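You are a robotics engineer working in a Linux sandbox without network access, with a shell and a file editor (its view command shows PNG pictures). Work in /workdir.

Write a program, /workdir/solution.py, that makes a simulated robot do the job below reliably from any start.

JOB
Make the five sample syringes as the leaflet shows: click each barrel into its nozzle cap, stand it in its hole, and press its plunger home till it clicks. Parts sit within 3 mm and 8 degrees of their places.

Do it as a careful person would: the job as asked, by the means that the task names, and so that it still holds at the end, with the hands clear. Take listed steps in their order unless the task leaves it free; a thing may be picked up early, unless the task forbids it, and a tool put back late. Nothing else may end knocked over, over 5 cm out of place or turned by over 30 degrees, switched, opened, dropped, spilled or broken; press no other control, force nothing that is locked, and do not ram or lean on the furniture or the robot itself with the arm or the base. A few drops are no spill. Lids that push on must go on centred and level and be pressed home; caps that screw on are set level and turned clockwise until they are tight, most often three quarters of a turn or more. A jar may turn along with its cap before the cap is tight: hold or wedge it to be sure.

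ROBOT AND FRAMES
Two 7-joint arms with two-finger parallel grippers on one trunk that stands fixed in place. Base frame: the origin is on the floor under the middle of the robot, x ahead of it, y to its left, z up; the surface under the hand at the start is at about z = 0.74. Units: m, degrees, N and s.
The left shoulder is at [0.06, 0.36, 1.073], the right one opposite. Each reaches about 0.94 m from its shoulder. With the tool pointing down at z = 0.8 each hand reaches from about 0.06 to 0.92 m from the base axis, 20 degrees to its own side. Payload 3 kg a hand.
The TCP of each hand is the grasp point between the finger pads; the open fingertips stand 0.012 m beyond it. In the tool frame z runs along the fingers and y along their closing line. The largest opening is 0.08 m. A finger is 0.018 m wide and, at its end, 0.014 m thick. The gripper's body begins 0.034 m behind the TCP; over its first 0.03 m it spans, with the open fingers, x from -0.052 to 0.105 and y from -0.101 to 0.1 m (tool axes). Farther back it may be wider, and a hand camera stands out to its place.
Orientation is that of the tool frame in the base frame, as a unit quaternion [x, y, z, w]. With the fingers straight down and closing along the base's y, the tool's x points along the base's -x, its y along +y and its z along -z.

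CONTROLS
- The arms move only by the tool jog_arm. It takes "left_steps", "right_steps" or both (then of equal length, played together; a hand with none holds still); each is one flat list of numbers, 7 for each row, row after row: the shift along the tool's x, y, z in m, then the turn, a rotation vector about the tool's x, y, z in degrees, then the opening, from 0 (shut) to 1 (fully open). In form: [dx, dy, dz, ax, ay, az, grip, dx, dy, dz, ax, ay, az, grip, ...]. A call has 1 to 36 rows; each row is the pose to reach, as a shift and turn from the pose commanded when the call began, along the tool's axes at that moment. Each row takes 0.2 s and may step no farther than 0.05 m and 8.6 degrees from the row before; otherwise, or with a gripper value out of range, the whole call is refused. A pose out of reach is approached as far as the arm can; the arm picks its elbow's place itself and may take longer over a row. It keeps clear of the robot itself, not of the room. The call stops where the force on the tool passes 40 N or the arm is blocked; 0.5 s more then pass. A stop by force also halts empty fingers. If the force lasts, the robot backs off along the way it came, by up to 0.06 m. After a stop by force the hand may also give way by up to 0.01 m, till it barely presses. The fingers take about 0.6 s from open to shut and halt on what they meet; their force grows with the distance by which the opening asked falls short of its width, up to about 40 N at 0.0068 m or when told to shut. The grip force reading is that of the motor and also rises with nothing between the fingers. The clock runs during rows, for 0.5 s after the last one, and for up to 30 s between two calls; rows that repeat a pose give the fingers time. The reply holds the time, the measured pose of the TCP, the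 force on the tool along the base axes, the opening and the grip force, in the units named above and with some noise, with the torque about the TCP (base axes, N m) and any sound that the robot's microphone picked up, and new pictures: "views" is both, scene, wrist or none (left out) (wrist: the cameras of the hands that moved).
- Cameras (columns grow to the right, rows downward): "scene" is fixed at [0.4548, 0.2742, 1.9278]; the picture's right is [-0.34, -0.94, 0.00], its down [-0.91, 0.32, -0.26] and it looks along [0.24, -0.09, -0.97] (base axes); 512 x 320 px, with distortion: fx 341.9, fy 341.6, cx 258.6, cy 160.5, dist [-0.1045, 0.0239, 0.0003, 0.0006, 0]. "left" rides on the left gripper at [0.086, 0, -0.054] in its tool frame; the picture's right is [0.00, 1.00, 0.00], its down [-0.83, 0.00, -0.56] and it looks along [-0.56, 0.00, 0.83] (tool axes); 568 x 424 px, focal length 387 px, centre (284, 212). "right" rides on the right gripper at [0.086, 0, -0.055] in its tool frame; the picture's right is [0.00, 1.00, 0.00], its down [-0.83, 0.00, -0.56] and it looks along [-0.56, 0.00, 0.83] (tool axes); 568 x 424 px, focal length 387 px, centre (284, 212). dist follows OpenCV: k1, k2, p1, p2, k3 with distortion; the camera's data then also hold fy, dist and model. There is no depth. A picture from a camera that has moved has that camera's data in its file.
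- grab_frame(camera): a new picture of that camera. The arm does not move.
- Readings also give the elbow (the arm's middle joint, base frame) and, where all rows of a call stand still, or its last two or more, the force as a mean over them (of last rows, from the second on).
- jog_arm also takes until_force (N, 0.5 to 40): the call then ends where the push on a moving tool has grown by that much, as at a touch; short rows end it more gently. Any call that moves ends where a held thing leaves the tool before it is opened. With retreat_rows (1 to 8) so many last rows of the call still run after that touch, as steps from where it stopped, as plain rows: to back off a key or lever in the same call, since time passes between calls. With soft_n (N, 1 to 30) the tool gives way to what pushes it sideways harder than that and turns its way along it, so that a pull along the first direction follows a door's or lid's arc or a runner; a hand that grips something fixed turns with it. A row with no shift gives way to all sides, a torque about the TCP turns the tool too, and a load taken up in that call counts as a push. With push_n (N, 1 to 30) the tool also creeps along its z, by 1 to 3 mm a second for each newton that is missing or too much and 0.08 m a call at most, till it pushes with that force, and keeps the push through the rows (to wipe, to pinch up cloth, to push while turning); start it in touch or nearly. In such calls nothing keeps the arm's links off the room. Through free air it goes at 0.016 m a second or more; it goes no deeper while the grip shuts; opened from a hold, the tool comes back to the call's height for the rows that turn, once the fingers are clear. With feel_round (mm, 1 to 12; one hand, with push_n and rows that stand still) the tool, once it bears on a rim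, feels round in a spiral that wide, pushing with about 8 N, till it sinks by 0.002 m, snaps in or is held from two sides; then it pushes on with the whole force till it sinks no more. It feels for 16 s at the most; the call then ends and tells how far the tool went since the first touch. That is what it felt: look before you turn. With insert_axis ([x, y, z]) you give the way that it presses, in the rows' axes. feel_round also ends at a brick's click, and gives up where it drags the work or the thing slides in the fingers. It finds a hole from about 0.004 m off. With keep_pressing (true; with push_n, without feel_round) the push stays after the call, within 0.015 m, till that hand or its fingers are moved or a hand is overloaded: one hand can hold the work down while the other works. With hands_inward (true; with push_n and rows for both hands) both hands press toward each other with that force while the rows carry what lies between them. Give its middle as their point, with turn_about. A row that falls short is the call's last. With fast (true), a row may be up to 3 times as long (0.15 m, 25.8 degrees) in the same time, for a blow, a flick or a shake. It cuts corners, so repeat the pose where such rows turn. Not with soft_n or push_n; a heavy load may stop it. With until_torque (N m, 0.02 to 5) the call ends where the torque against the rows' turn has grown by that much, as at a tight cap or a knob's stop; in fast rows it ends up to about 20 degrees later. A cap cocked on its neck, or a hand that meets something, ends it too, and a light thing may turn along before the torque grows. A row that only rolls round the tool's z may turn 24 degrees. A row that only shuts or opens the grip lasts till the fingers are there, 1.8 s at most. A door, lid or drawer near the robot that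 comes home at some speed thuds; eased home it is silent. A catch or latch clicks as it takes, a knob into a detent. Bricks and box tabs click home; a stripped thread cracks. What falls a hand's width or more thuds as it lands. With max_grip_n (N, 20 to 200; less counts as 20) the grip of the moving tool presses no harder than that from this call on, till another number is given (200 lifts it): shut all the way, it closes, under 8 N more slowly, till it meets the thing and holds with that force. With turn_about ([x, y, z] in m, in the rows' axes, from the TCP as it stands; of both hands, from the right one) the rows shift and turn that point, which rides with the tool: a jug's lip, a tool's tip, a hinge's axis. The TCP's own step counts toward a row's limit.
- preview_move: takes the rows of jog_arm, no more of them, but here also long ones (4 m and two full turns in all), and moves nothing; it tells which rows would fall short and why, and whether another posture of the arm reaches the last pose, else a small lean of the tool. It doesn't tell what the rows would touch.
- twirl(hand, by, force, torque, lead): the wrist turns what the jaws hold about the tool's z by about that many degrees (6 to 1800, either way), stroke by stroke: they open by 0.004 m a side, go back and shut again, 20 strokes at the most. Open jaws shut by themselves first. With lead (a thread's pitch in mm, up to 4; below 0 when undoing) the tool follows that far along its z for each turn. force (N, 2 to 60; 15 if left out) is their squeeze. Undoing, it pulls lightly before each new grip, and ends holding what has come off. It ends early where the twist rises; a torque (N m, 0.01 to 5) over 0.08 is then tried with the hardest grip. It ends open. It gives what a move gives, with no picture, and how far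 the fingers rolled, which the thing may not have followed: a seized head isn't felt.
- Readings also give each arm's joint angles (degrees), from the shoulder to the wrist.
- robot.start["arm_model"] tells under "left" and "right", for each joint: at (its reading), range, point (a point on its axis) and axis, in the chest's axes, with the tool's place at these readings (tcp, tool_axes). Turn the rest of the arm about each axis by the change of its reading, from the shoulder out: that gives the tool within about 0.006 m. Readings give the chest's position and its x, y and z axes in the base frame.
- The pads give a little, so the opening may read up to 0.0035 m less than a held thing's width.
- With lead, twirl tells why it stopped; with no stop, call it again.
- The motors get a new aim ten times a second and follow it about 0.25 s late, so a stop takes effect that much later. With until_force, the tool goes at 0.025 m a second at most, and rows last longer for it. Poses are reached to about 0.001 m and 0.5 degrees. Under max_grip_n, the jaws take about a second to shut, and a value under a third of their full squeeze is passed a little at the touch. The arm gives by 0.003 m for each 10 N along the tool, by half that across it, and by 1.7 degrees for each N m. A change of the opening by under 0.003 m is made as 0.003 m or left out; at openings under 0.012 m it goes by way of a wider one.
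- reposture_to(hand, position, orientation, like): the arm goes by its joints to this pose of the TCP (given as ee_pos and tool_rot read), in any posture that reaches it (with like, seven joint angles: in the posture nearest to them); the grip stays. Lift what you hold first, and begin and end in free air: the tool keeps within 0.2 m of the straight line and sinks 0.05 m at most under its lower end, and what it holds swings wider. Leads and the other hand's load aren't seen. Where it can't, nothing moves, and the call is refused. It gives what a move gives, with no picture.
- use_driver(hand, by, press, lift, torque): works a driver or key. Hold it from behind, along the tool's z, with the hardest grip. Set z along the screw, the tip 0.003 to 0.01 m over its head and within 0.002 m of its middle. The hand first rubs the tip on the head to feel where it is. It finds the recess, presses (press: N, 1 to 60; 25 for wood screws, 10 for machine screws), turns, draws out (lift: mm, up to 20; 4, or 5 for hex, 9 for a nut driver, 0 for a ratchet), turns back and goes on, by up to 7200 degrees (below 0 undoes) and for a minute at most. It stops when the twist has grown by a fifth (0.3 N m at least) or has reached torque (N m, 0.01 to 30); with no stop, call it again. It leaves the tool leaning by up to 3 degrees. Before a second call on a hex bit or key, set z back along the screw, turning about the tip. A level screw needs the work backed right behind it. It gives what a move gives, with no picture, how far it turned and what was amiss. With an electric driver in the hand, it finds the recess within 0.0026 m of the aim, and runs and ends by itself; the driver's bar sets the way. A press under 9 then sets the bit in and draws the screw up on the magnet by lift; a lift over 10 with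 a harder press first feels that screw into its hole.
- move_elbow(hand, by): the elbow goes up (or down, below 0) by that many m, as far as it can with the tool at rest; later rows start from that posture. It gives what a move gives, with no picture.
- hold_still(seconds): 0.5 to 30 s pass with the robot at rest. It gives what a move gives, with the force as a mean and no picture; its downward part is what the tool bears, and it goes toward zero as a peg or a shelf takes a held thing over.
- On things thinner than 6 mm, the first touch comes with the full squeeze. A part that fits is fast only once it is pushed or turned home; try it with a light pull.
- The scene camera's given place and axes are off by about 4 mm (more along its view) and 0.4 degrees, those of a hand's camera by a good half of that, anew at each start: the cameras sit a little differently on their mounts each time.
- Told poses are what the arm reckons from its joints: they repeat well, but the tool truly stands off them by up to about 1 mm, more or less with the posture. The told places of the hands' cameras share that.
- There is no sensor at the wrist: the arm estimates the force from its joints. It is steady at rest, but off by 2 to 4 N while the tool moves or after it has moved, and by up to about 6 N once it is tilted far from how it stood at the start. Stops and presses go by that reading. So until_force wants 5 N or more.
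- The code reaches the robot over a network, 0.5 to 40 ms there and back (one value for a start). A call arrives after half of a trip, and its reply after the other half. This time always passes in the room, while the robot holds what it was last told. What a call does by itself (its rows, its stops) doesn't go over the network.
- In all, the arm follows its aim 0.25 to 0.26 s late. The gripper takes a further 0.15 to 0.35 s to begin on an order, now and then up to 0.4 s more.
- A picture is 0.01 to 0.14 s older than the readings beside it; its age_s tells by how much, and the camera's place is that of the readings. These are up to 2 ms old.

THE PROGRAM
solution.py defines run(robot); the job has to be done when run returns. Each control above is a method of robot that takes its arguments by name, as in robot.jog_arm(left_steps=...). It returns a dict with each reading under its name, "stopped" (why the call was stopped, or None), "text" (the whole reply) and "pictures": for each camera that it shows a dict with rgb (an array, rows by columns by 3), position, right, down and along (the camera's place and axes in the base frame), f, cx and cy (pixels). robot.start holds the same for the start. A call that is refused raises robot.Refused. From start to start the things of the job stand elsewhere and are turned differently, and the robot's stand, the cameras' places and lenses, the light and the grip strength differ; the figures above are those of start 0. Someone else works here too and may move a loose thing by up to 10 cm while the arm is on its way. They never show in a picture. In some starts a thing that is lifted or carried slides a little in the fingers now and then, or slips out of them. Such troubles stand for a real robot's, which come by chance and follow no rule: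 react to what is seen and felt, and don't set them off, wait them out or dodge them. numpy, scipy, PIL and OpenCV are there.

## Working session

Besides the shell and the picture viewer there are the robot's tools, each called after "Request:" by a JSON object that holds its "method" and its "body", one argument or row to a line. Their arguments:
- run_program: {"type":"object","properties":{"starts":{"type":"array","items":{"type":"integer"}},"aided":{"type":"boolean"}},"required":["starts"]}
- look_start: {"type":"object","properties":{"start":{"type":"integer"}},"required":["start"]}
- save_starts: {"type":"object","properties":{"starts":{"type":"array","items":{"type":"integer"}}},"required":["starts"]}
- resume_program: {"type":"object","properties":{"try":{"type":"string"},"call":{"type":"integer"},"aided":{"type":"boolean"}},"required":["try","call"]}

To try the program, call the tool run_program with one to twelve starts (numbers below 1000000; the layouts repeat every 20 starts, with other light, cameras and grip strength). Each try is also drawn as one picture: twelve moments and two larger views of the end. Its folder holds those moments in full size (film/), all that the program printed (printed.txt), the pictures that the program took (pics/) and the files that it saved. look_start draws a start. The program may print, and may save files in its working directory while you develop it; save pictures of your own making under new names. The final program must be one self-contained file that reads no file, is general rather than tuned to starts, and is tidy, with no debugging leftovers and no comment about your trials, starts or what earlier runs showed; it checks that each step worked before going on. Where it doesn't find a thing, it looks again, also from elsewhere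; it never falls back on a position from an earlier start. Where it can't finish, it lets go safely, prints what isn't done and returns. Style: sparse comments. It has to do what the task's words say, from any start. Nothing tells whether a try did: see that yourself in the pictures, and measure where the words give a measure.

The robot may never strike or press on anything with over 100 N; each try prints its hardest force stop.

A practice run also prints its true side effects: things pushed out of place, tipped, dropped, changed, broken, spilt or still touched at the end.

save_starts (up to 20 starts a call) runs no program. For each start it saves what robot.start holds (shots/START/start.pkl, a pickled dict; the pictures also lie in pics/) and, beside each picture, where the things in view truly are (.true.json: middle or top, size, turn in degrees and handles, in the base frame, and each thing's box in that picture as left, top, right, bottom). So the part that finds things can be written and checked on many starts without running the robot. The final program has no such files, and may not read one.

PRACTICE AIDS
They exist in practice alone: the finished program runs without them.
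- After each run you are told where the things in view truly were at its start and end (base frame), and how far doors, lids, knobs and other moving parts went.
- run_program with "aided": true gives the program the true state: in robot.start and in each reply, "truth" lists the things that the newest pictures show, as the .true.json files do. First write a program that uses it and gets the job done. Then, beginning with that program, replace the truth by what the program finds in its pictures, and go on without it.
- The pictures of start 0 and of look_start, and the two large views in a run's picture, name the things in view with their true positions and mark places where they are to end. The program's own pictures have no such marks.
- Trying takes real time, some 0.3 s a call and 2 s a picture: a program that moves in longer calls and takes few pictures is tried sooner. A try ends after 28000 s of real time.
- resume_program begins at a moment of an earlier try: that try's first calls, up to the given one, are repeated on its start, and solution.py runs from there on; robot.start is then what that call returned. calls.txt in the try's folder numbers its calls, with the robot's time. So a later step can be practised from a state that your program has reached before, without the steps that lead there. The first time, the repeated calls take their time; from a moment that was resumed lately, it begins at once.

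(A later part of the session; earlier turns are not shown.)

View /workdir/view/sc0.png

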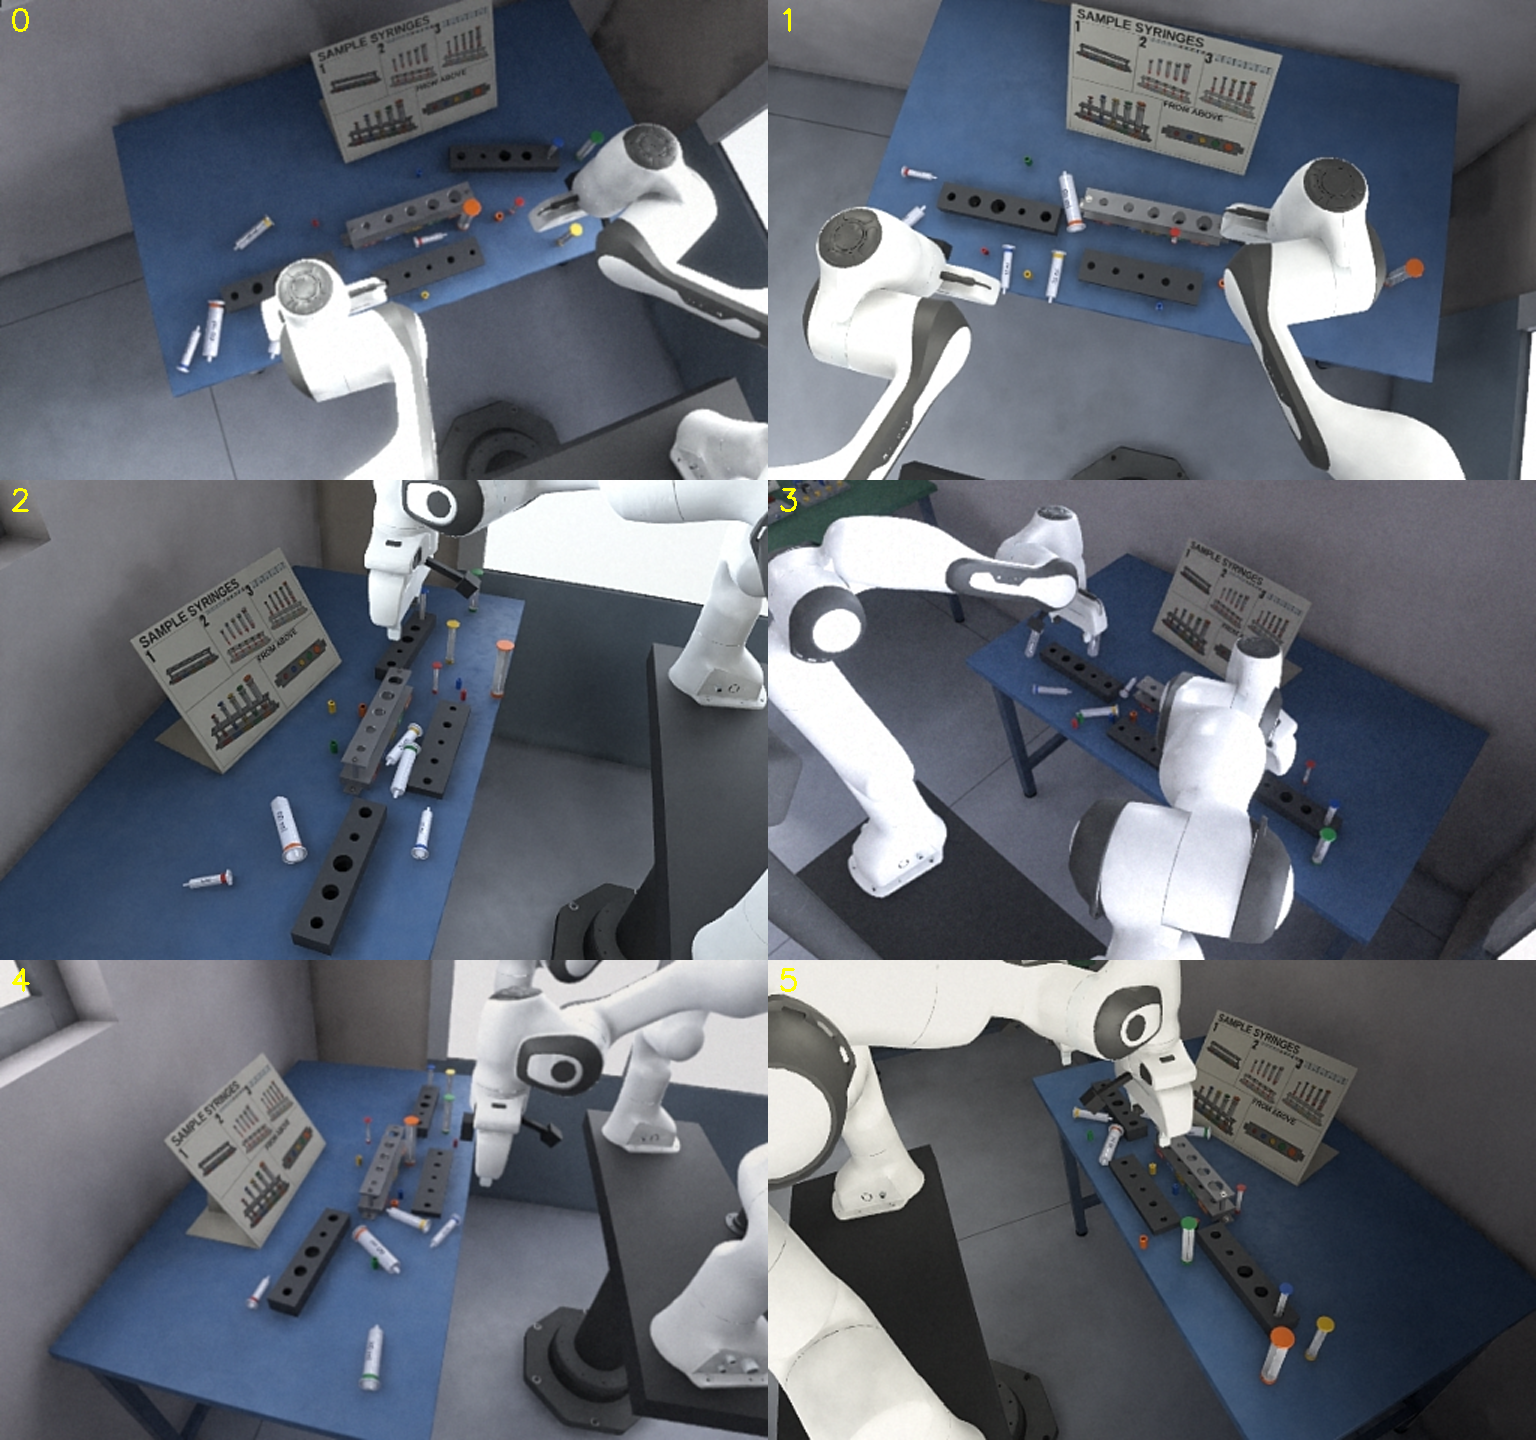

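View /workdir/view/sc6.png

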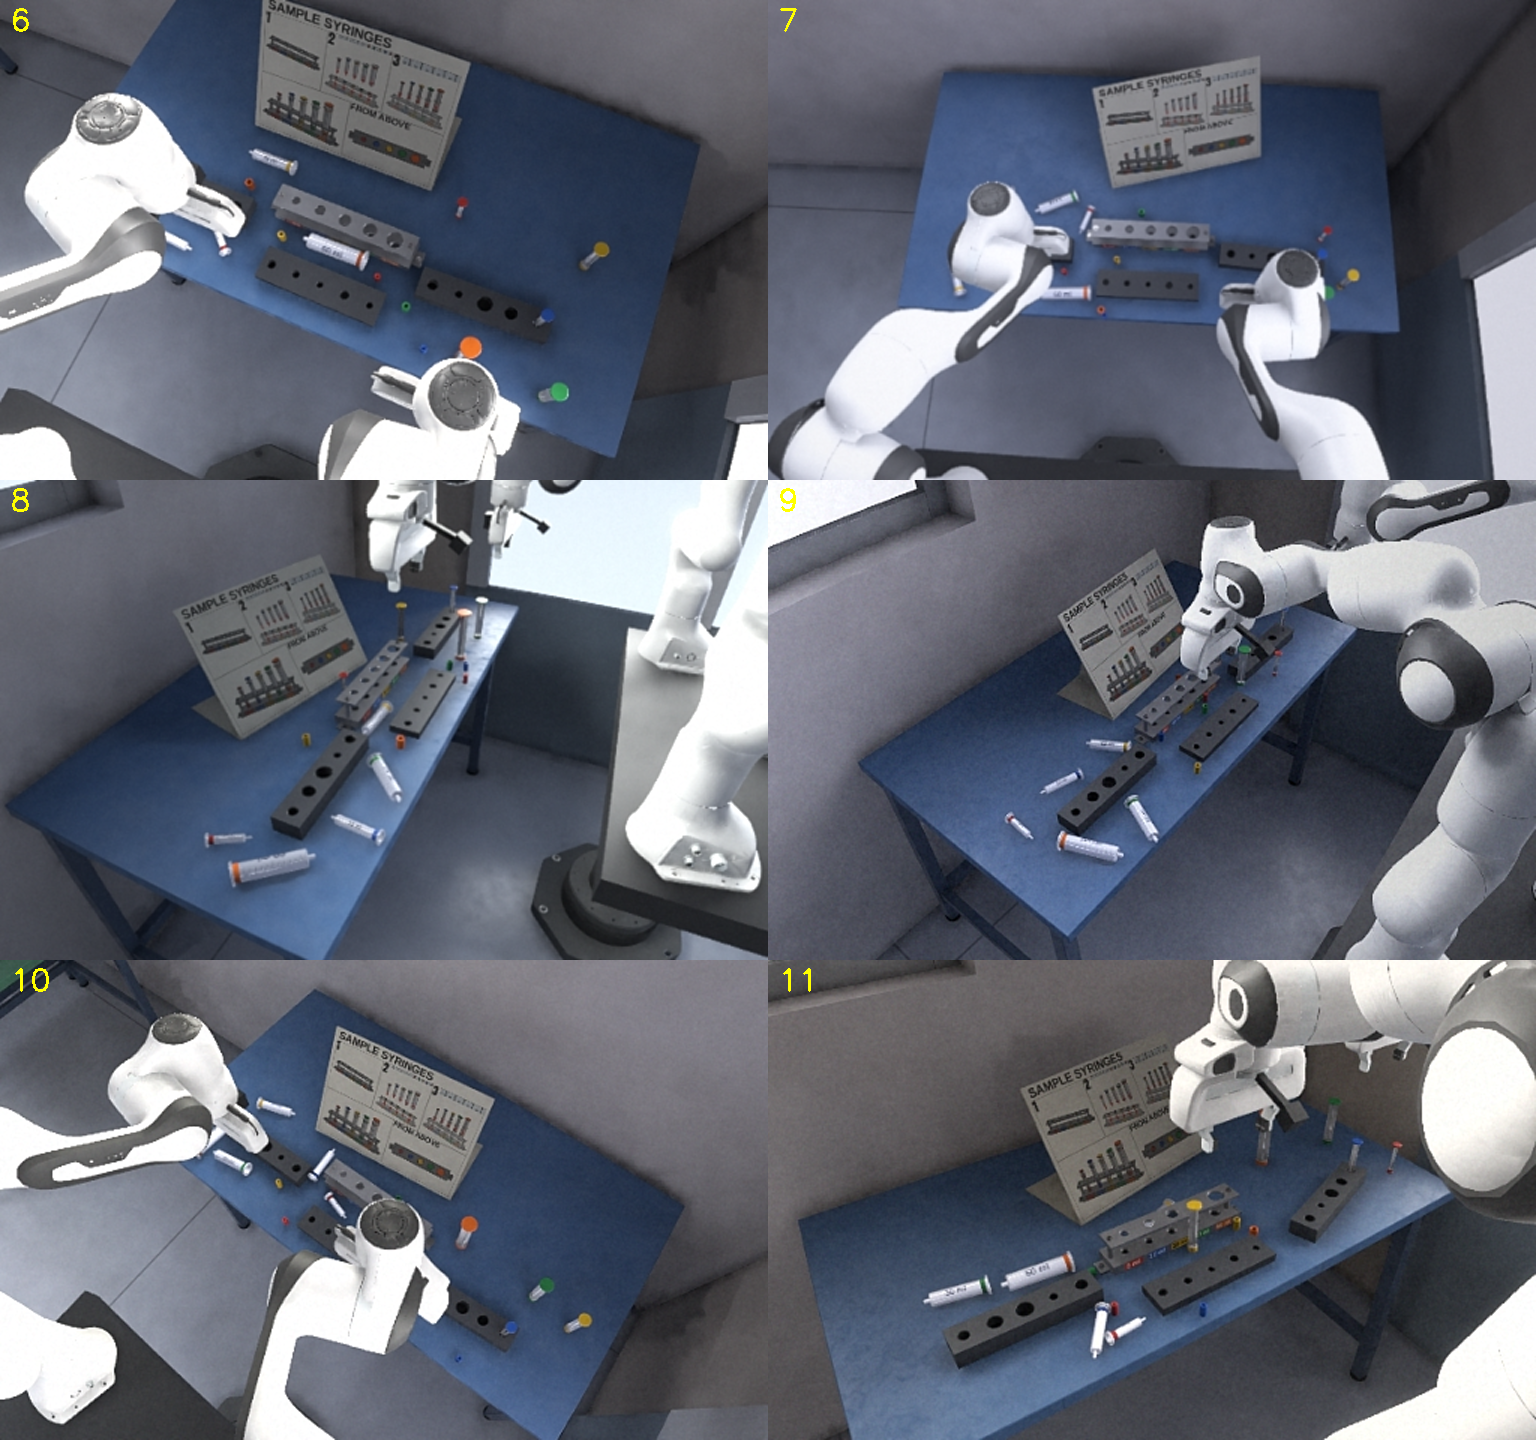

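View /workdir/view/sc12.png

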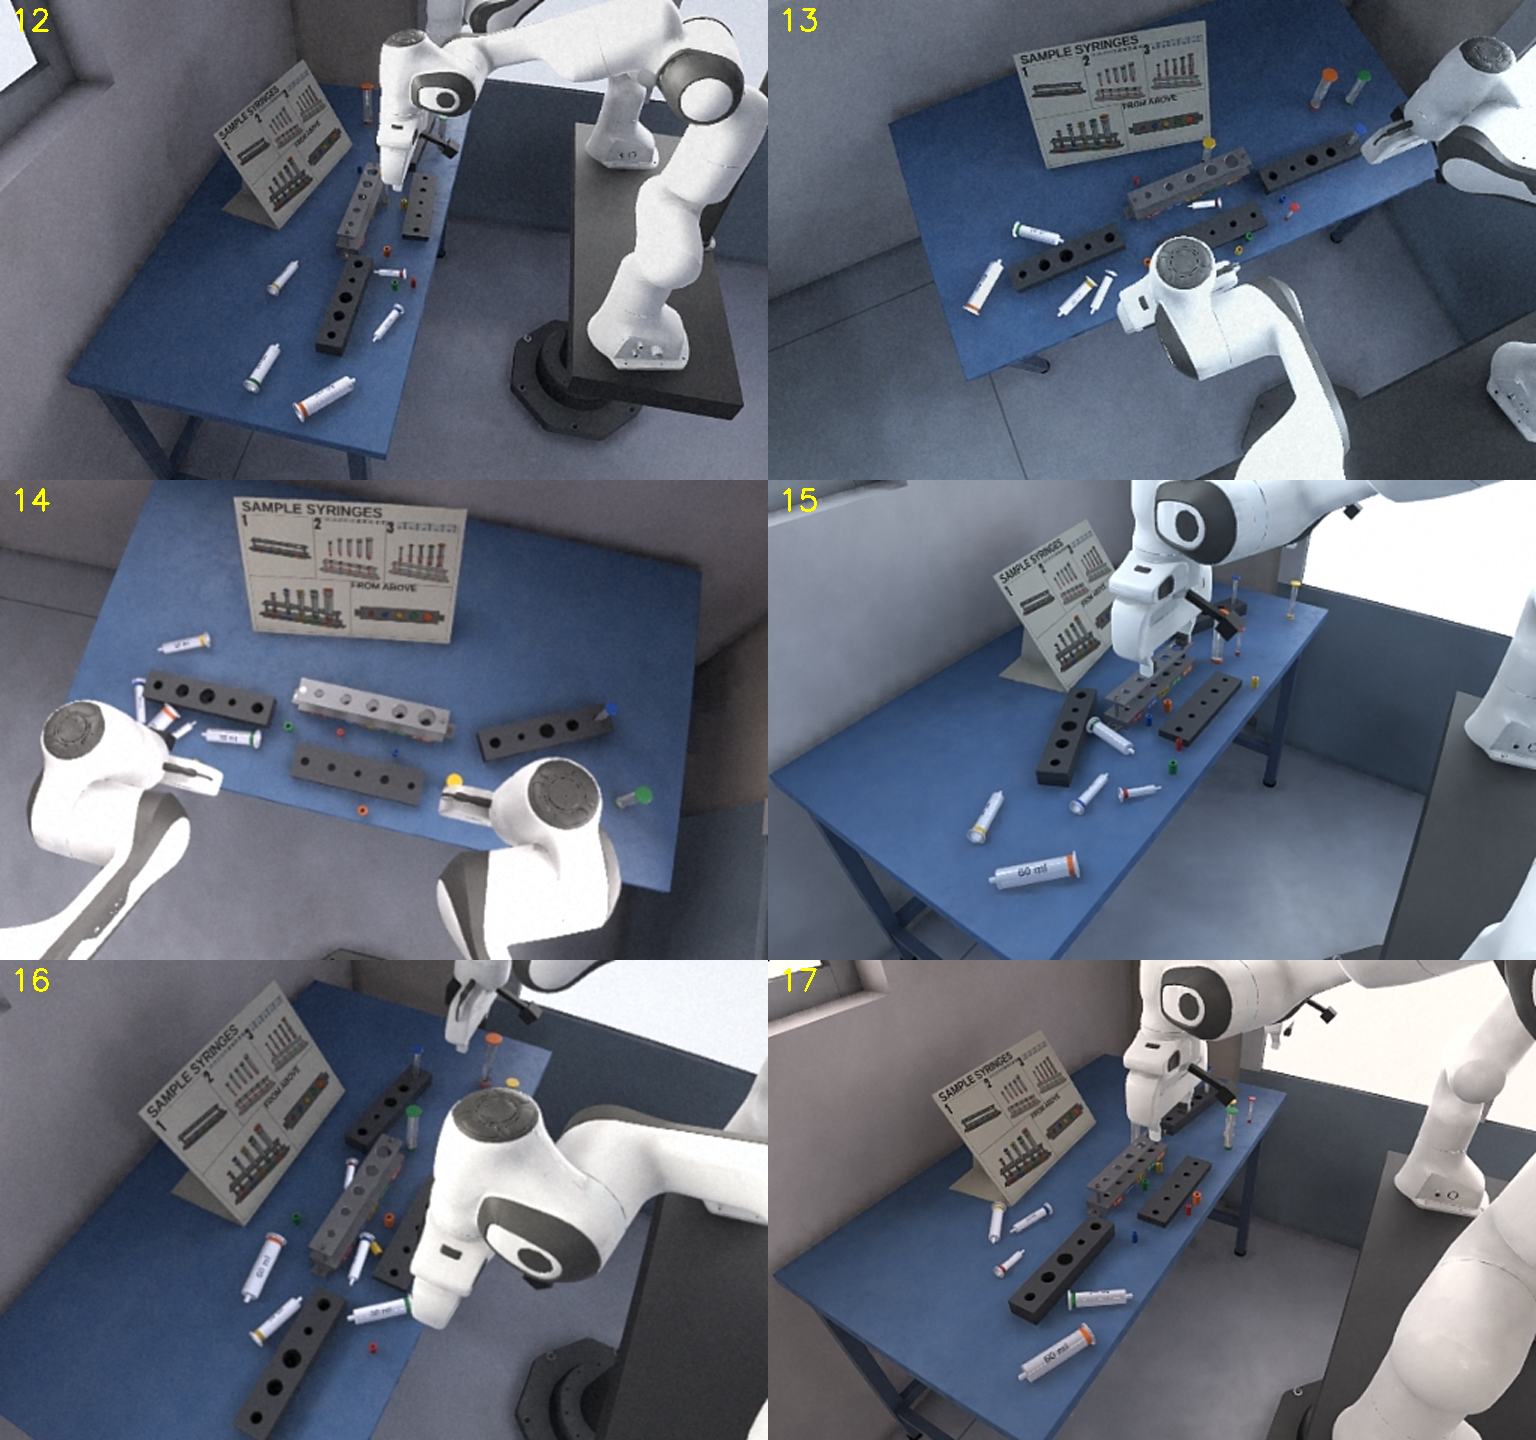

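```bash
cd /workdir && cat > tr.py <<'E'
import json,pickle,numpy as np
def things(s):
    th={}
    for c in ('scene','left','right'):
        d=json.load(open(f'shots/{s}/pics/000_{c}.true.json'))
        for t in d['things']:
            th[(t['name'],tuple(t['size']))]=t
    return [th[k] for k in sorted(th)]
if __name__=='__main__':
    R={}
    for s in range(20):
        T=things(s)
        n=sum(1 for t in T if 'holder' not in t['name'])
        print(s,n,[(t['name'],t['centre'],t['yaw']) for t in T if t['name'] not in('plunger','nozzle cap') and 'millil' not in t['name']])
        for t in T:
            k='barrel' if 'millil' in t['name'] else t['name']
            R.setdefault(k,[]).append(t['centre'])
            if (k=='barrel' and not 85<=t['tilt']<=88) or (k!='barrel' and t['tilt']!=0) or (k=='plunger' and (t['foot_top_z'][0]!=0.74)!=(t['size'][0]==0.024)): print('    ODD',t)
    for k,v in R.items(): print(k,np.min(v,0),np.max(v,0))
E
python3 tr.py
```

```text
0 15 [('barrel holder', [0.73, 0.435, 0.758], -90.0)]
1 15 [('plunger holder', [0.779, -0.214, 0.757], -98.0)]
2 15 [('cap holder', [0.6, 0.05, 0.749], -90.0)]
    ODD {'name': 'thirty millilitre barrel', 'centre': [0.649, 0.15, 0.759], 'size': [0.035, 0.035, 0.118], 'yaw': -166.0, 'tilt': 82, 'foot_top_z': [0.727, 0.791]}
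3 15 [('plunger holder', [0.68, -0.235, 0.757], -90.0)]
4 15 [('cap holder', [0.6, 0.0, 0.749], -90.0)]
5 15 [('cap holder', [0.6, 0.05, 0.749], -90.0)]
6 14 [('cap holder', [0.6, 0.0, 0.749], -90.0), ('plunger holder', [0.686, -0.315, 0.757], -88.0)]
7 13 [('barrel holder', [0.68, 0.285, 0.758], -90.0), ('cap holder', [0.6, -0.05, 0.749], -90.0), ('plunger holder', [0.681, -0.366, 0.757], -94.0)]
8 15 [('plunger holder', [0.68, -0.185, 0.757], -90.0)]
9 15 [('cap holder', [0.65, 0.0, 0.749], -90.0)]
10 15 [('barrel holder', [0.73, 0.385, 0.758], -90.0)]
11 15 [('plunger holder', [0.632, -0.197, 0.757], -70.0)]
    ODD {'name': 'nozzle cap', 'centre': [0.725, 0.34, 0.748], 'size': [0.016, 0.016, 0.026], 'yaw': 178.0, 'tilt': 89, 'foot_top_z': [0.738, 0.758]}
12 15 [('plunger holder', [0.65, -0.25, 0.757], -93.0)]
13 14 [('cap holder', [0.65, 0.15, 0.749], -90.0), ('plunger holder', [0.716, -0.15, 0.757], -90.0)]
14 15 [('barrel holder', [0.73, 0.435, 0.758], -90.0)]
15 15 [('barrel holder', [0.832, 0.136, 0.758], -64.0)]
16 14 [('cap holder', [0.6, 0.05, 0.749], -90.0), ('plunger holder', [0.792, -0.215, 0.757], -98.0)]
    ODD {'name': 'nozzle cap', 'centre': [0.657, 0.123, 0.747], 'size': [0.014, 0.014, 0.026], 'yaw': -122.0, 'tilt': 90, 'foot_top_z': [0.737, 0.757]}
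17 15 [('barrel holder', [0.68, 0.285, 0.758], -90.0)]
18 15 [('plunger holder', [0.68, -0.185, 0.757], -90.0)]
    ODD {'name': 'twenty millilitre barrel', 'centre': [0.734, 0.416, 0.761], 'size': [0.031, 0.031, 0.11], 'yaw': 95.0, 'tilt': 75, 'foot_top_z': [0.729, 0.793]}
19 15 [('plunger holder', [0.69, -0.278, 0.757], -90.0)]
    ODD {'name': 'five millilitre barrel', 'centre': [0.744, 0.067, 0.779], 'size': [0.024, 0.024, 0.078], 'yaw': -165.0, 'tilt': 10, 'foot_top_z': [0.738, 0.819], 'box': [497, 265, 542, 330]}
    ODD {'name': 'ten millilitre barrel', 'centre': [0.667, 0.393, 0.766], 'size': [0.027, 0.027, 0.104], 'yaw': -131.0, 'tilt': 63, 'foot_top_z': [0.73, 0.802]}
barrel holder [0.68  0.136 0.758] [0.832 0.435 0.758]
barrel [ 0.55  -0.003  0.749] [0.894 0.692 0.779]
nozzle cap [ 0.53  -0.326  0.747] [0.879 0.442 0.753]
plunger [ 0.52  -0.625  0.779] [0.916 0.222 0.808]
plunger holder [ 0.632 -0.366  0.757] [ 0.792 -0.15   0.757]
cap holder [ 0.6   -0.05   0.749] [0.65  0.15  0.749]
```

```bash
cd /workdir && cat > base.py <<'E'
import numpy as np, cv2, pickle
from scipy.spatial.transform import Rotation as Rot

def unit(v):
    v=np.asarray(v,float); return v/np.linalg.norm(v)
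def frame(z,x):
    z=unit(z); x=np.asarray(x,float); x=unit(x-z*(x@z)); return np.column_stack([x,np.cross(z,x),z])
DOWN=frame([0,0,-1],[-1,0,0])
def rz(a): return Rot.from_euler('z',a,degrees=True).as_matrix()
def ry(a): return Rot.from_euler('y',a,degrees=True).as_matrix()
def rx(a): return Rot.from_euler('x',a,degrees=True).as_matrix()
class B:
    def __init__(s,robot):
        s.r=robot; s.last=robot.start; s.grip={'left':1.,'right':1.}; s.n=0
    def pose(s,h):
        return np.array(s.last[h+'_ee_pos']),Rot.from_quat(s.last[h+'_tool_rot']).as_matrix()
    def move(s,h,p=None,R=None,grip=None,step=0.045,ang=8,hold=0,**kw):
        p0,R0=s.pose(h)
        p=p0 if p is None else np.array(p,float); R=R0 if R is None else R
        if grip is not None: s.grip[h]=grip
        d=R0.T@(p-p0); w=Rot.from_matrix(R0.T@R).as_rotvec(degrees=True)
        n=int(max(1,np.ceil(np.linalg.norm(d)/step),np.ceil(np.linalg.norm(w)/ang)))
        m=min(n,36-hold)
        rows=[[*(d*i/n),*(w*i/n),s.grip[h]] for i in range(1,m+1)]
        rows+=[rows[-1]]*hold
        s.last=s.r.jog_arm(**{h+'_steps':[float(x) for r in rows for x in r]},**kw)
        if s.last['stopped']: print('STOP',s.last['stopped'])
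        elif m<n: return s.move(h,p,R,grip,step,ang,hold,**kw)
        return s.last
    def pic(s,h,name):
        r=s.r.grab_frame(camera=h); c=r['pictures'][h]
        pickle.dump({'pic':c,'last':{k:v for k,v in s.last.items() if k!='pictures'},'truth':r.get('truth')},open(name+'.pkl','wb'))
        return c
E
cat > e1.py <<'E'
def run(robot):
    b=B(robot)
    print(dir(robot))
    b.move('right',[0.5,-0.4,1.1],DOWN)
    print(b.last['text'])
    b.move('left',[0.80,0.10,1.02],ry(-20)@DOWN); b.pic('left','a0')
    print(b.last['text'])
    b.move('left',[0.85,0.02,0.96],ry(-25)@DOWN); b.pic('left','a1')
    b.move('left',[0.9,0.12,0.93],ry(-30)@DOWN); b.pic('left','a2')
    b.move('left',[0.78,0.10,0.93],DOWN); b.pic('left','a3')
    b.move('left',[0.66,0.10,0.85],ry(-30)@DOWN); b.pic('left','a4')
    b.move('left',[0.66,0.10,0.95],DOWN); b.pic('left','a5')
    b.move('left',[0.66,0.47,0.85],ry(20)@DOWN); b.pic('left','a6')
    b.move('left',[0.668,0.371,0.80],DOWN); b.pic('left','a7')
    b.move('left',[0.668,0.371,0.90],DOWN)
    b.move('left',[0.69,0.64,0.85],ry(20)@DOWN); b.pic('left','a8')
    r=robot.grab_frame(camera='scene'); print(r.keys(), r['text'])
E
cat base.py e1.py > solution.py
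```

```text
(no output)
```

Request:
{"method": "run_program", "body": {
  "starts": [0],
  "aided": true
}}

```text
start 0: the program ran to its end; ended at 19 s after 21 calls; force stops 0; side effects: none; picture: runs/003_start0/film.png
truly, at the start (base frame, m): nozzle cap middle [0.841, 0.318, 0.753], turned -96.0 degrees; nozzle cap middle [0.879, 0.041, 0.753], turned 27.0 degrees; nozzle cap middle [0.592, 0.132, 0.753], turned 88.0 degrees; nozzle cap middle [0.668, 0.371, 0.753], turned 27.0 degrees; nozzle cap middle [0.71, -0.102, 0.753], turned -105.0 degrees; five millilitre barrel middle [0.716, 0.069, 0.749], turned -3.0 degrees; plunger middle [0.715, -0.141, 0.779], turned -133.0 degrees; ten millilitre barrel middle [0.653, 0.678, 0.751], turned 54.0 degrees; plunger middle [0.812, -0.274, 0.8], turned -108.0 degrees; twenty millilitre barrel middle [0.865, 0.469, 0.753], turned -158.0 degrees; plunger middle [0.606, -0.224, 0.795], turned 99.0 degrees; thirty millilitre barrel middle [0.62, 0.473, 0.755], turned -124.0 degrees; plunger middle [0.793, -0.363, 0.799], turned -126.0 degrees; sixty millilitre barrel middle [0.672, 0.616, 0.757], turned -114.0 degrees; plunger middle [0.724, -0.016, 0.808], turned 155.0 degrees; barrel holder middle [0.73, 0.435, 0.758], turned -90.0 degrees
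truly, at the end (base frame, m): nozzle cap middle [0.879, 0.041, 0.753], turned 27.0 degrees; nozzle cap middle [0.668, 0.371, 0.753], turned 27.0 degrees; nozzle cap middle [0.71, -0.102, 0.753], turned -105.0 degrees; five millilitre barrel middle [0.716, 0.069, 0.749], turned -3.0 degrees; plunger middle [0.715, -0.141, 0.779], turned -133.0 degrees; ten millilitre barrel middle [0.653, 0.678, 0.751], turned 54.0 degrees; plunger middle [0.812, -0.274, 0.8], turned -108.0 degrees; twenty millilitre barrel middle [0.865, 0.469, 0.753], turned -158.0 degrees; plunger middle [0.606, -0.224, 0.795], turned 99.0 degrees; thirty millilitre barrel middle [0.62, 0.473, 0.755], turned -124.0 degrees; plunger middle [0.793, -0.363, 0.799], turned -126.0 degrees; sixty millilitre barrel middle [0.672, 0.616, 0.757], turned -114.0 degrees; plunger middle [0.724, -0.016, 0.808], turned 155.0 degrees; barrel holder middle [0.73, 0.435, 0.758], turned -90.0 degrees
['Refused', '__class__', '__delattr__', '__dict__', '__dir__', '__doc__', '__eq__', '__firstlineno__', '__format__', '__ge__', '__getattr__', '__getattribute__', '__getstate__', '__gt__', '__hash__', '__init__', '__init_subclass__', '__le__', '__lt__', '__module__', '__ne__', '__new__', '__reduce__', '__reduce_ex__', '__repr__', '__setattr__', '__sizeof__', '__static_attributes__', '__str__', '__subclasshook__', '__weakref__', '_answer', '_n', 'start']
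clock: 1.9
left_ee_pos: [0.5858, 0.3332, 1.0299]
left_tool_rot: [-0.001, 1.0, 0.0, 0.0]
left_ft_force: [-0.9, -0.5, -0.6]
left_wrist_torque: [0.02, 0.02, -0.02]
left_width: 0.0801
left_grip_force: 0.0
left_joint angles: [2.3, -1.0, 0.6, 126.1, 0.0, 54.9, 3.0]
left_elbow: [0.1369, 0.3562, 1.3899]
right_ee_pos: [0.4996, -0.4003, 1.0996]
right_tool_rot: [-0.001, 1.0, 0.002, 0.001]
right_ft_force: [-0.2, 1.8, 1.0]
right_wrist_torque: [-0.08, -0.06, -0.07]
right_width: 0.0801
right_grip_force: 0.2
right_joint angles: [3.8, -19.9, -8.4, 135.3, -2.9, 64.3, -2.9]
right_elbow: [0.03, -0.374, 1.3978]
right joints allow a turn about the tool's z of: [130.0, -250.0]
chest position: [0.0002, 0.0003, 1.073]
chest axes: [[1.0, -0.0001, -0.0002], [0.0001, 1.0, -0.0001], [0.0002, 0.0001, 1.0]]
clock: 4.0
left_ee_pos: [0.7993, 0.0993, 1.0201]
left_tool_rot: [-0.001, 0.985, 0.0, 0.173]
left_ft_force: [-2.8, 1.5, -1.0]
left_wrist_torque: [-0.06, -0.12, -0.02]
left_width: 0.0801
left_grip_force: 0.0
left_joint angles: [17.8, 36.2, 3.5, 79.4, -12.4, 46.3, 27.6]
left_elbow: [0.299, 0.278, 1.279]
right_ee_pos: [0.4998, -0.3998, 1.0998]
right_tool_rot: [0.0, 1.0, 0.0, 0.0]
right_ft_force: [-1.0, -0.2, 1.8]
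right_wrist_torque: [0.11, -0.18, -0.09]
right_width: 0.0801
right_grip_force: 0.0
right_joint angles: [3.7, -19.8, -8.2, 135.2, -3.1, 64.4, -2.7]
right_elbow: [0.0309, -0.374, 1.398]
left joints allow a turn about the tool's z of: [250.0, -110.0]
chest position: [-0.0002, 0.0004, 1.073]
chest axes: [[1.0, -0.0001, 0.0002], [0.0001, 1.0, -0.0002], [-0.0002, 0.0002, 1.0]]
dict_keys(['stopped', 'text', 'taken', 'truth', 'pictures']) taken
```

```bash
cd /workdir && ls -R runs/003_start0 | head -70; cat runs/003_start0/calls.txt | head -8 | cut -c1-300; cat > mont.py <<'E'
import sys,pickle,cv2,numpy as np
def load(f):
    if f.endswith('.pkl'): return np.ascontiguousarray(pickle.load(open(f,'rb'))['pic']['rgb'][:,:,::-1])
    return cv2.imread(f)
out,cols,sc=sys.argv[1],int(sys.argv[2]),float(sys.argv[3])
ims=[]
for f in sys.argv[4:]:
    im=cv2.resize(load(f),None,fx=sc,fy=sc,interpolation=cv2.INTER_CUBIC if sc>1 else cv2.INTER_AREA)
    cv2.putText(im,f.split('/')[-1],(5,18),0,0.55,(0,255,255),1); ims.append(im)
H=max(i.shape[0] for i in ims);W=max(i.shape[1] for i in ims)
ims=[cv2.copyMakeBorder(i,0,H-i.shape[0],0,W-i.shape[1],0) for i in ims]
while len(ims)%cols: ims.append(ims[0]*0)
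cv2.imwrite(out,np.vstack([np.hstack(ims[i:i+cols]) for i in range(0,len(ims),cols)]))
E
cd runs/003_start0; python3 ../../mont.py ../../view/m.png 2 1.6 a0.pkl a1.pkl a2.pkl a3.pkl;  python3 ../../mont.py ../../view/m2.png 2 1.6 a4.pkl a6.pkl a7.pkl a8.pkl
```

```text
runs/003_start0:
a0.pkl
a1.pkl
a2.pkl
a3.pkl
a4.pkl
a5.pkl
a6.pkl
a7.pkl
a8.pkl
calls.txt
film
film.png
pics
printed.txt
solution.py

runs/003_start0/film:
00_0s.png
01_0s.png
02_6s.png
03_6s.png
04_11s.png
05_11s.png
06_17s.png
07_17s.png
08_19s.png
09_19s.png
10_19s.png
11_19s.png

runs/003_start0/pics:
000_left.json
000_left.png
000_right.json
000_right.png
000_scene.json
000_scene.png
003_left.json
003_left.png
006_left.json
006_left.png
008_left.json
008_left.png
010_left.json
010_left.png
013_left.json
013_left.png
015_left.json
015_left.png
017_left.json
017_left.png
019_left.json
019_left.png
023_left.json
023_left.png
024_scene.json
024_scene.png
1 1.9 s jog_arm
2 4.0 s jog_arm
3 4.0 s grab_frame
4 5.9 s jog_arm
5 5.9 s grab_frame
6 7.8 s jog_arm
7 7.8 s grab_frame
8 9.8 s jog_arm
```

View /workdir/view/m.png

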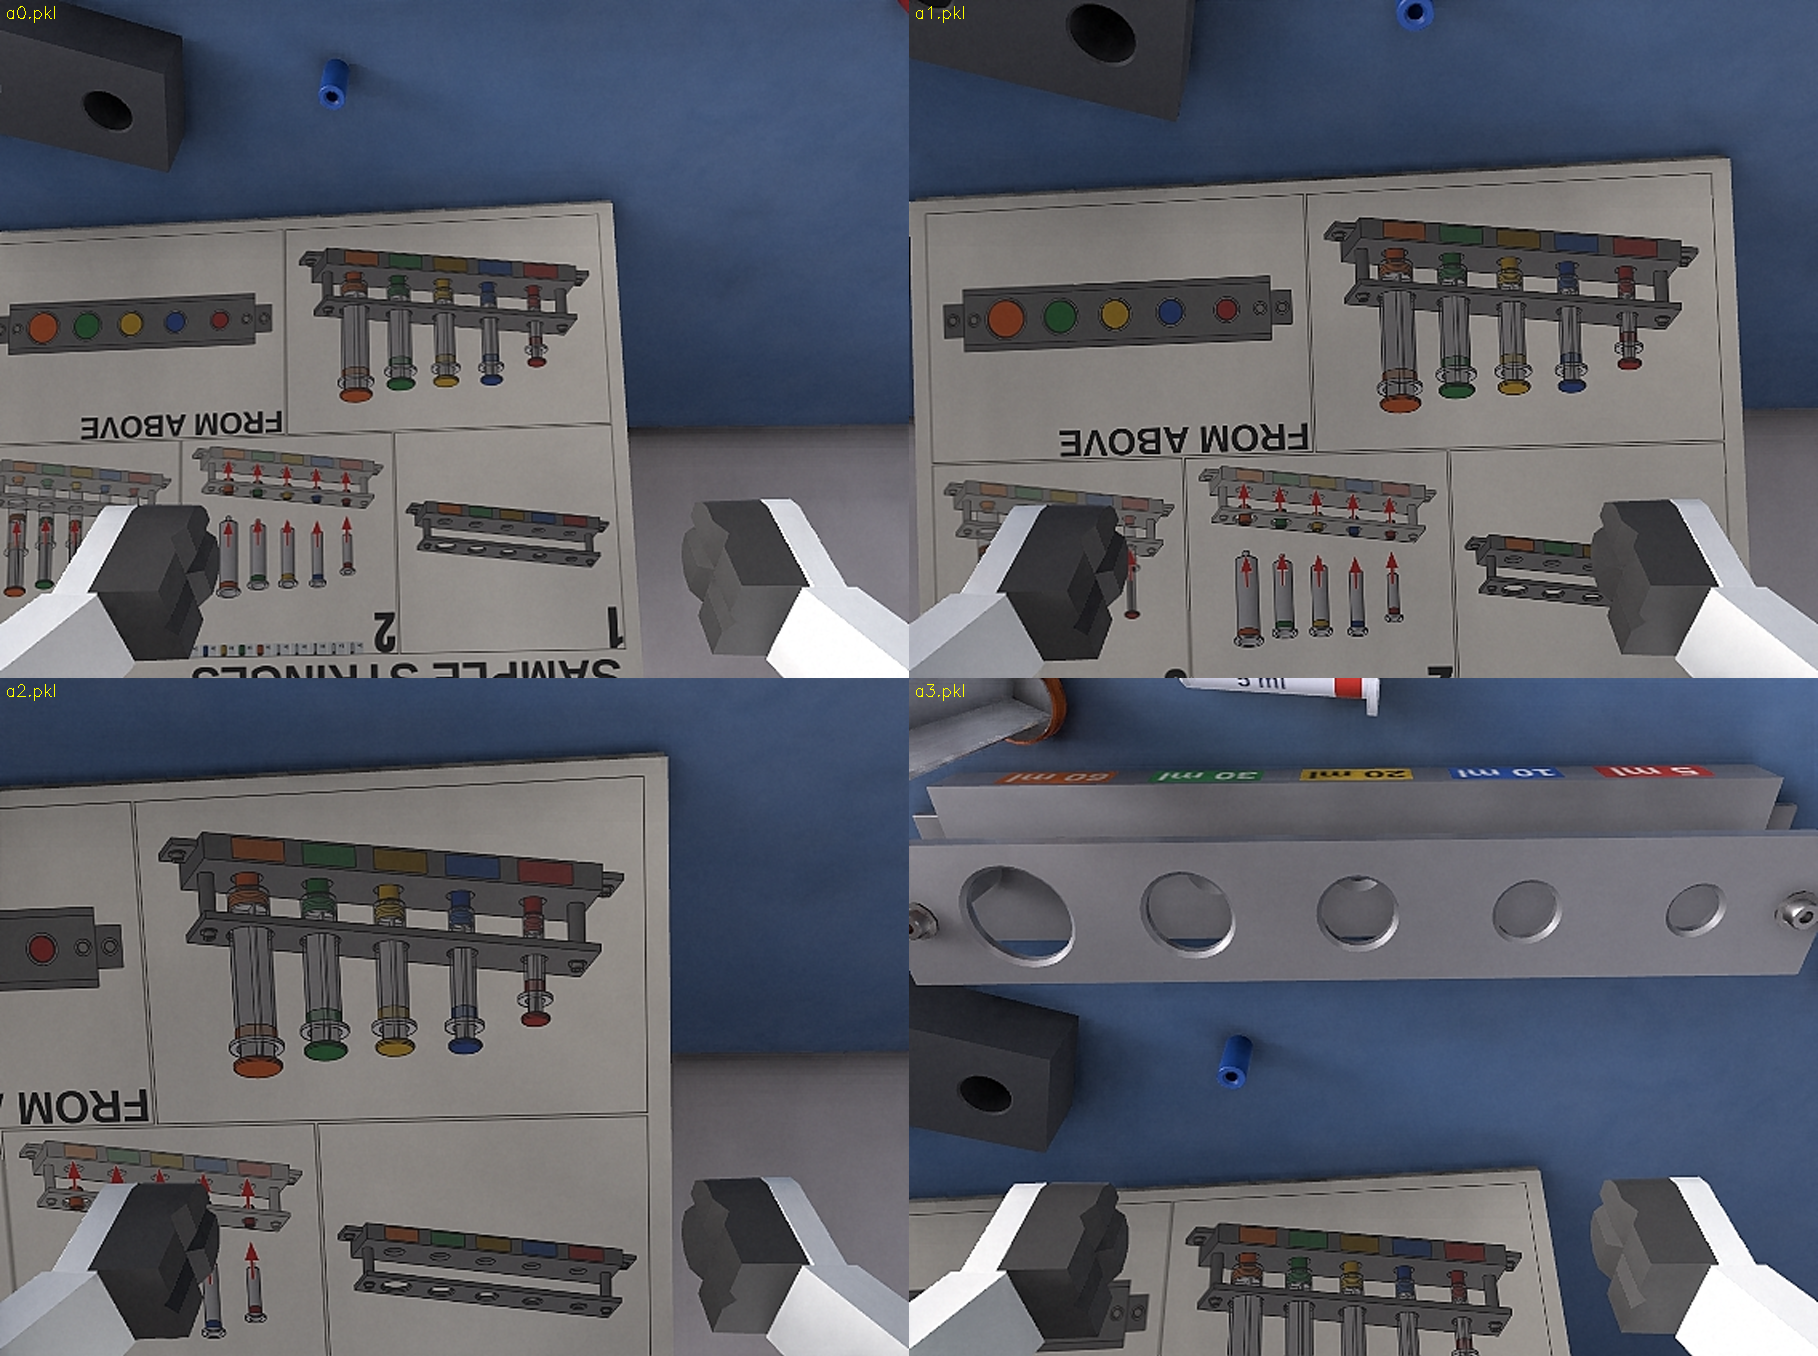

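View /workdir/view/m2.png

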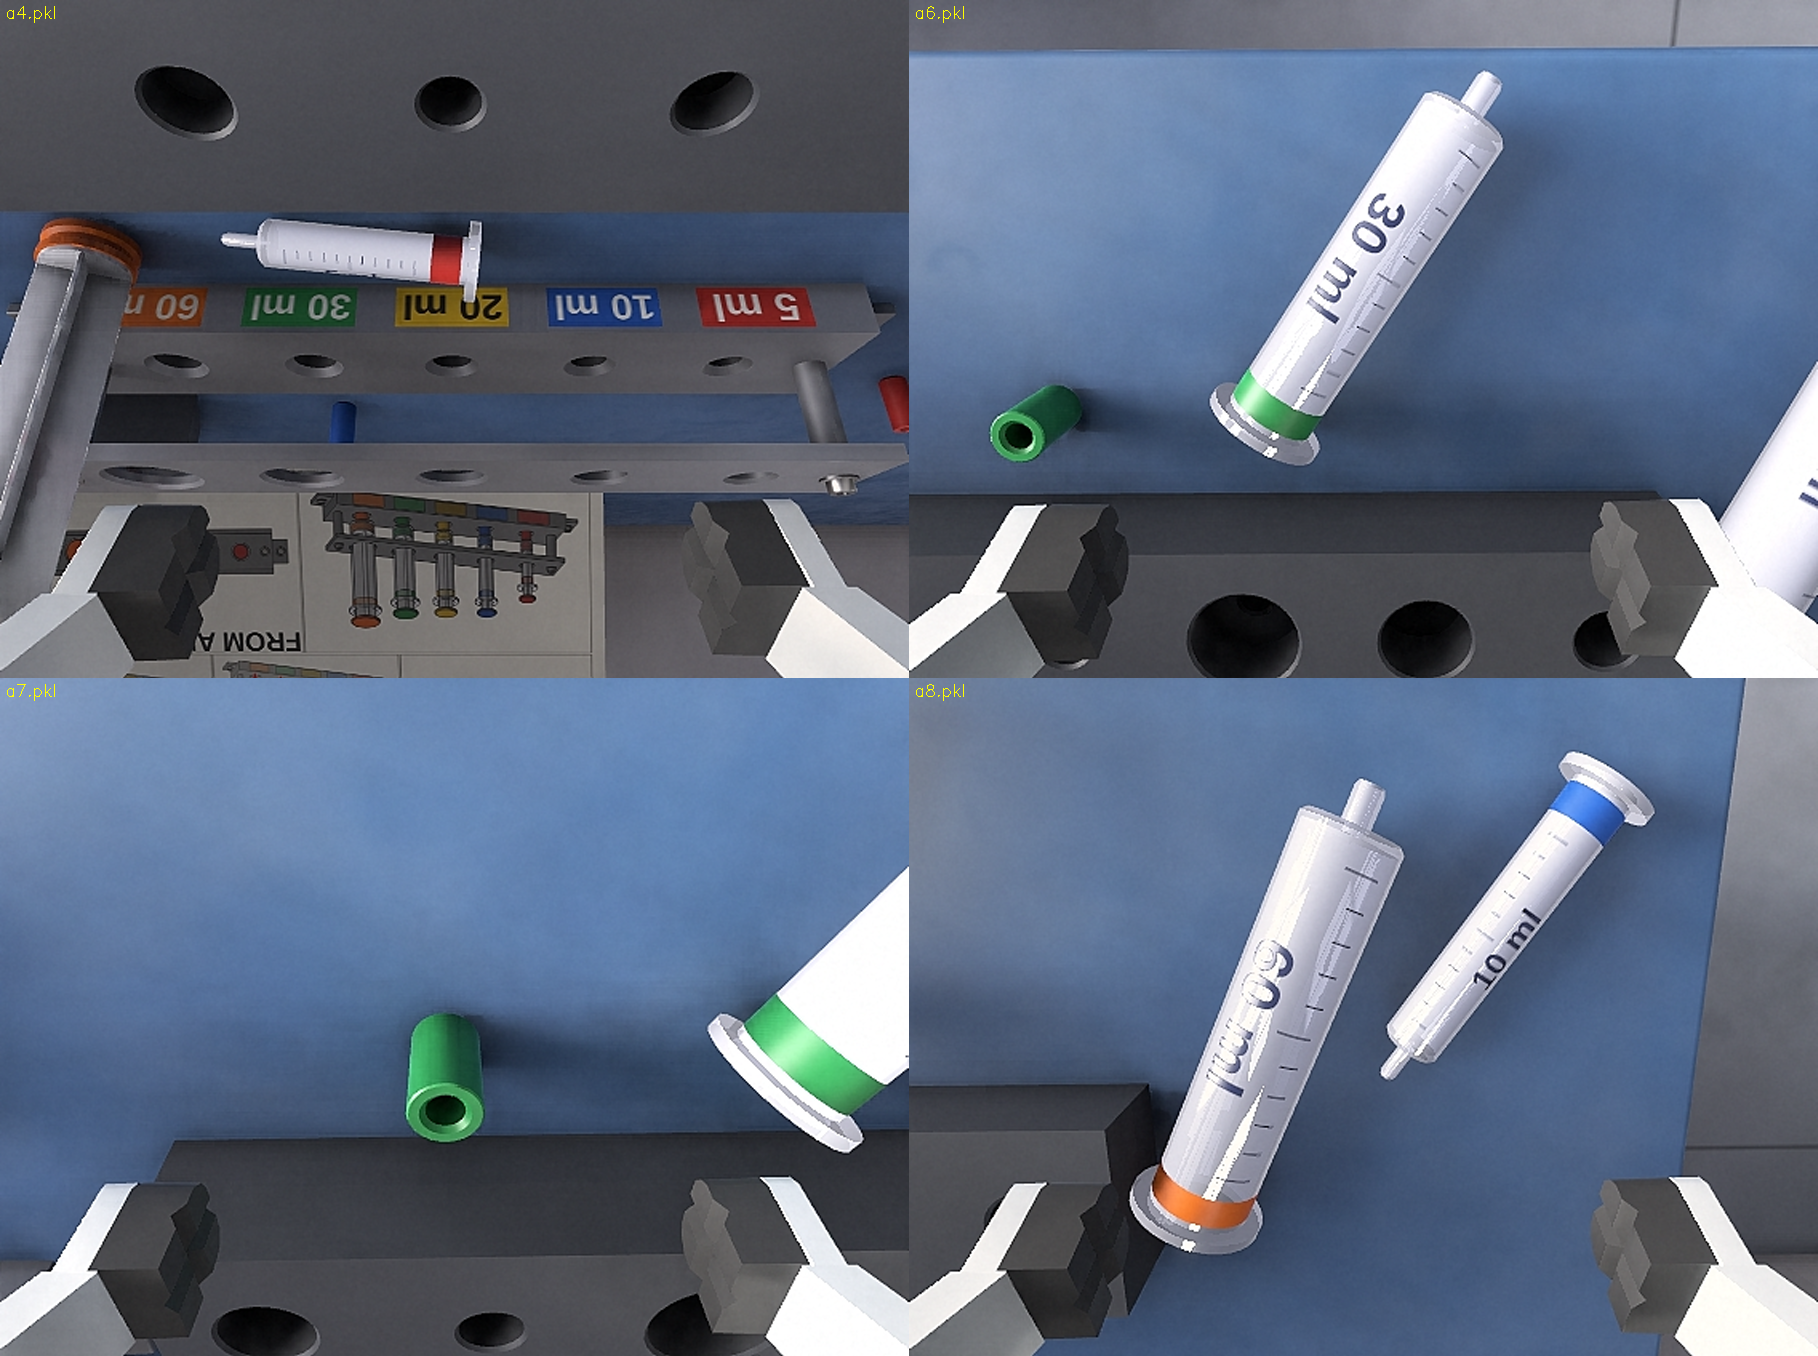

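```bash
cd /workdir && cat >> base.py <<'E'
CAMP=np.array([0.086,0,-0.054]); CAMR=np.array([[0,1,0],[-0.8262,0,-0.5634],[-0.5634,0,0.8262]]).T
def aim(target,dist,az,el):
    "tool pose whose camera looks at target along heading az, el degrees below level"
    a=rz(az)@np.array([np.cos(np.radians(el)),0,-np.sin(np.radians(el))])
    r=rz(az)@np.array([0,1.,0]); C=np.column_stack([r,np.cross(a,r),a])
    R=C@CAMR.T; u,_,v=np.linalg.svd(R); R=u@v
    return np.array(target)-a*dist-R@CAMP,R
E
cat > e2.py <<'E'
def run(robot):
    b=B(robot)
    b.move('right',[0.5,-0.5,1.1],DOWN)
    i=0
    T=[0.775,0.1,0.79]
    for d,az,el in [(0.25,0,90),(0.2,0,60),(0.25,-50,60),(0.3,-90,70),(0.25,50,70),(0.22,0,35),(0.35,0,70),(0.25,-70,35)]:
        b.move('left',*aim(T,d,az,el),hold=2); b.pic('left',f'L{i}'); i+=1
    b.move('left',[0.6,0.3,1.0],DOWN)
    for T,d,az,el in [([0.65,0.1,0.758],0.22,0,90),([0.65,0.1,0.758],0.22,0,60),([0.73,0.435,0.776],0.22,0,90),([0.73,0.435,0.776],0.22,0,55),([0.66,0.64,0.755],0.16,0,90),([0.66,0.64,0.755],0.16,-80,75),([0.63,0.45,0.755],0.16,0,90),([0.63,0.45,0.755],0.16,0,50),([0.865,0.44,0.755],0.16,0,70),([0.865,0.44,0.755],0.18,30,50)]:
        b.move('left',*aim(T,d,az,el),hold=2); b.pic('left',f'L{i}'); i+=1
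    b.move('left',[0.55,0.5,1.1],DOWN)
    i=0
    T=[0.775,0.1,0.79]
    for d,az,el in [(0.27,0,80),(0.25,0,55),(0.28,50,60),(0.32,90,70),(0.28,-40,70)]:
        b.move('right',*aim(T,d,az,el),hold=2); b.pic('right',f'R{i}'); i+=1
    for T,d,az,el in [([0.72,-0.08,0.8],0.25,0,30),([0.72,-0.08,0.8],0.25,0,60),([0.72,-0.08,0.8],0.27,50,45),([0.8,-0.25,0.79],0.28,0,80),([0.8,-0.3,0.8],0.26,30,45),([0.8,-0.3,0.8],0.26,-20,55),([0.606,-0.224,0.8],0.24,20,60),([0.606,-0.224,0.8],0.2,60,35)]:
        b.move('right',*aim(T,d,az,el),hold=2); b.pic('right',f'R{i}'); i+=1
    b.move('right',[0.5,-0.3,1.05],DOWN)
    b.move('left',*aim([0.55,-0.05,1.1],0.32,-90,0),hold=2)
    print(b.last['text'])
    for i,(yaw,g) in enumerate([(0,1),(90,1),(90,0.3),(90,0),(45,0.5)]):
        b.move('right',[0.55,-0.05,1.05],rz(yaw)@DOWN,g,hold=5); b.pic('left',f'G{i}')
    b.move('right',[0.55,0.1,1.08],rz(90)@DOWN,0.3,hold=5); b.pic('left',f'G5')
    b.move('right',[0.55,0.0,1.08],rz(90)@DOWN,0.3,hold=5)
    b.move('right',[0.55,0.03,1.09],DOWN,1,hold=5); b.pic('left',f'G6')
    b.move('right',[0.6,-0.35,0.95],DOWN,1,hold=5); b.pic('left',f'G7')
    print(robot.preview_move(right_steps=[0.0,0,0,0,-90,0,1, -0.5,0,0,0,-90,0,1]))
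    print(robot.preview_move(right_steps=[0.0,0,0,0,0,170,1]))
    print(robot.preview_move(right_steps=[0.0,0,0,0,0,10,1]))
E
cat base.py e2.py > solution.py
```

```text
(no output)
```

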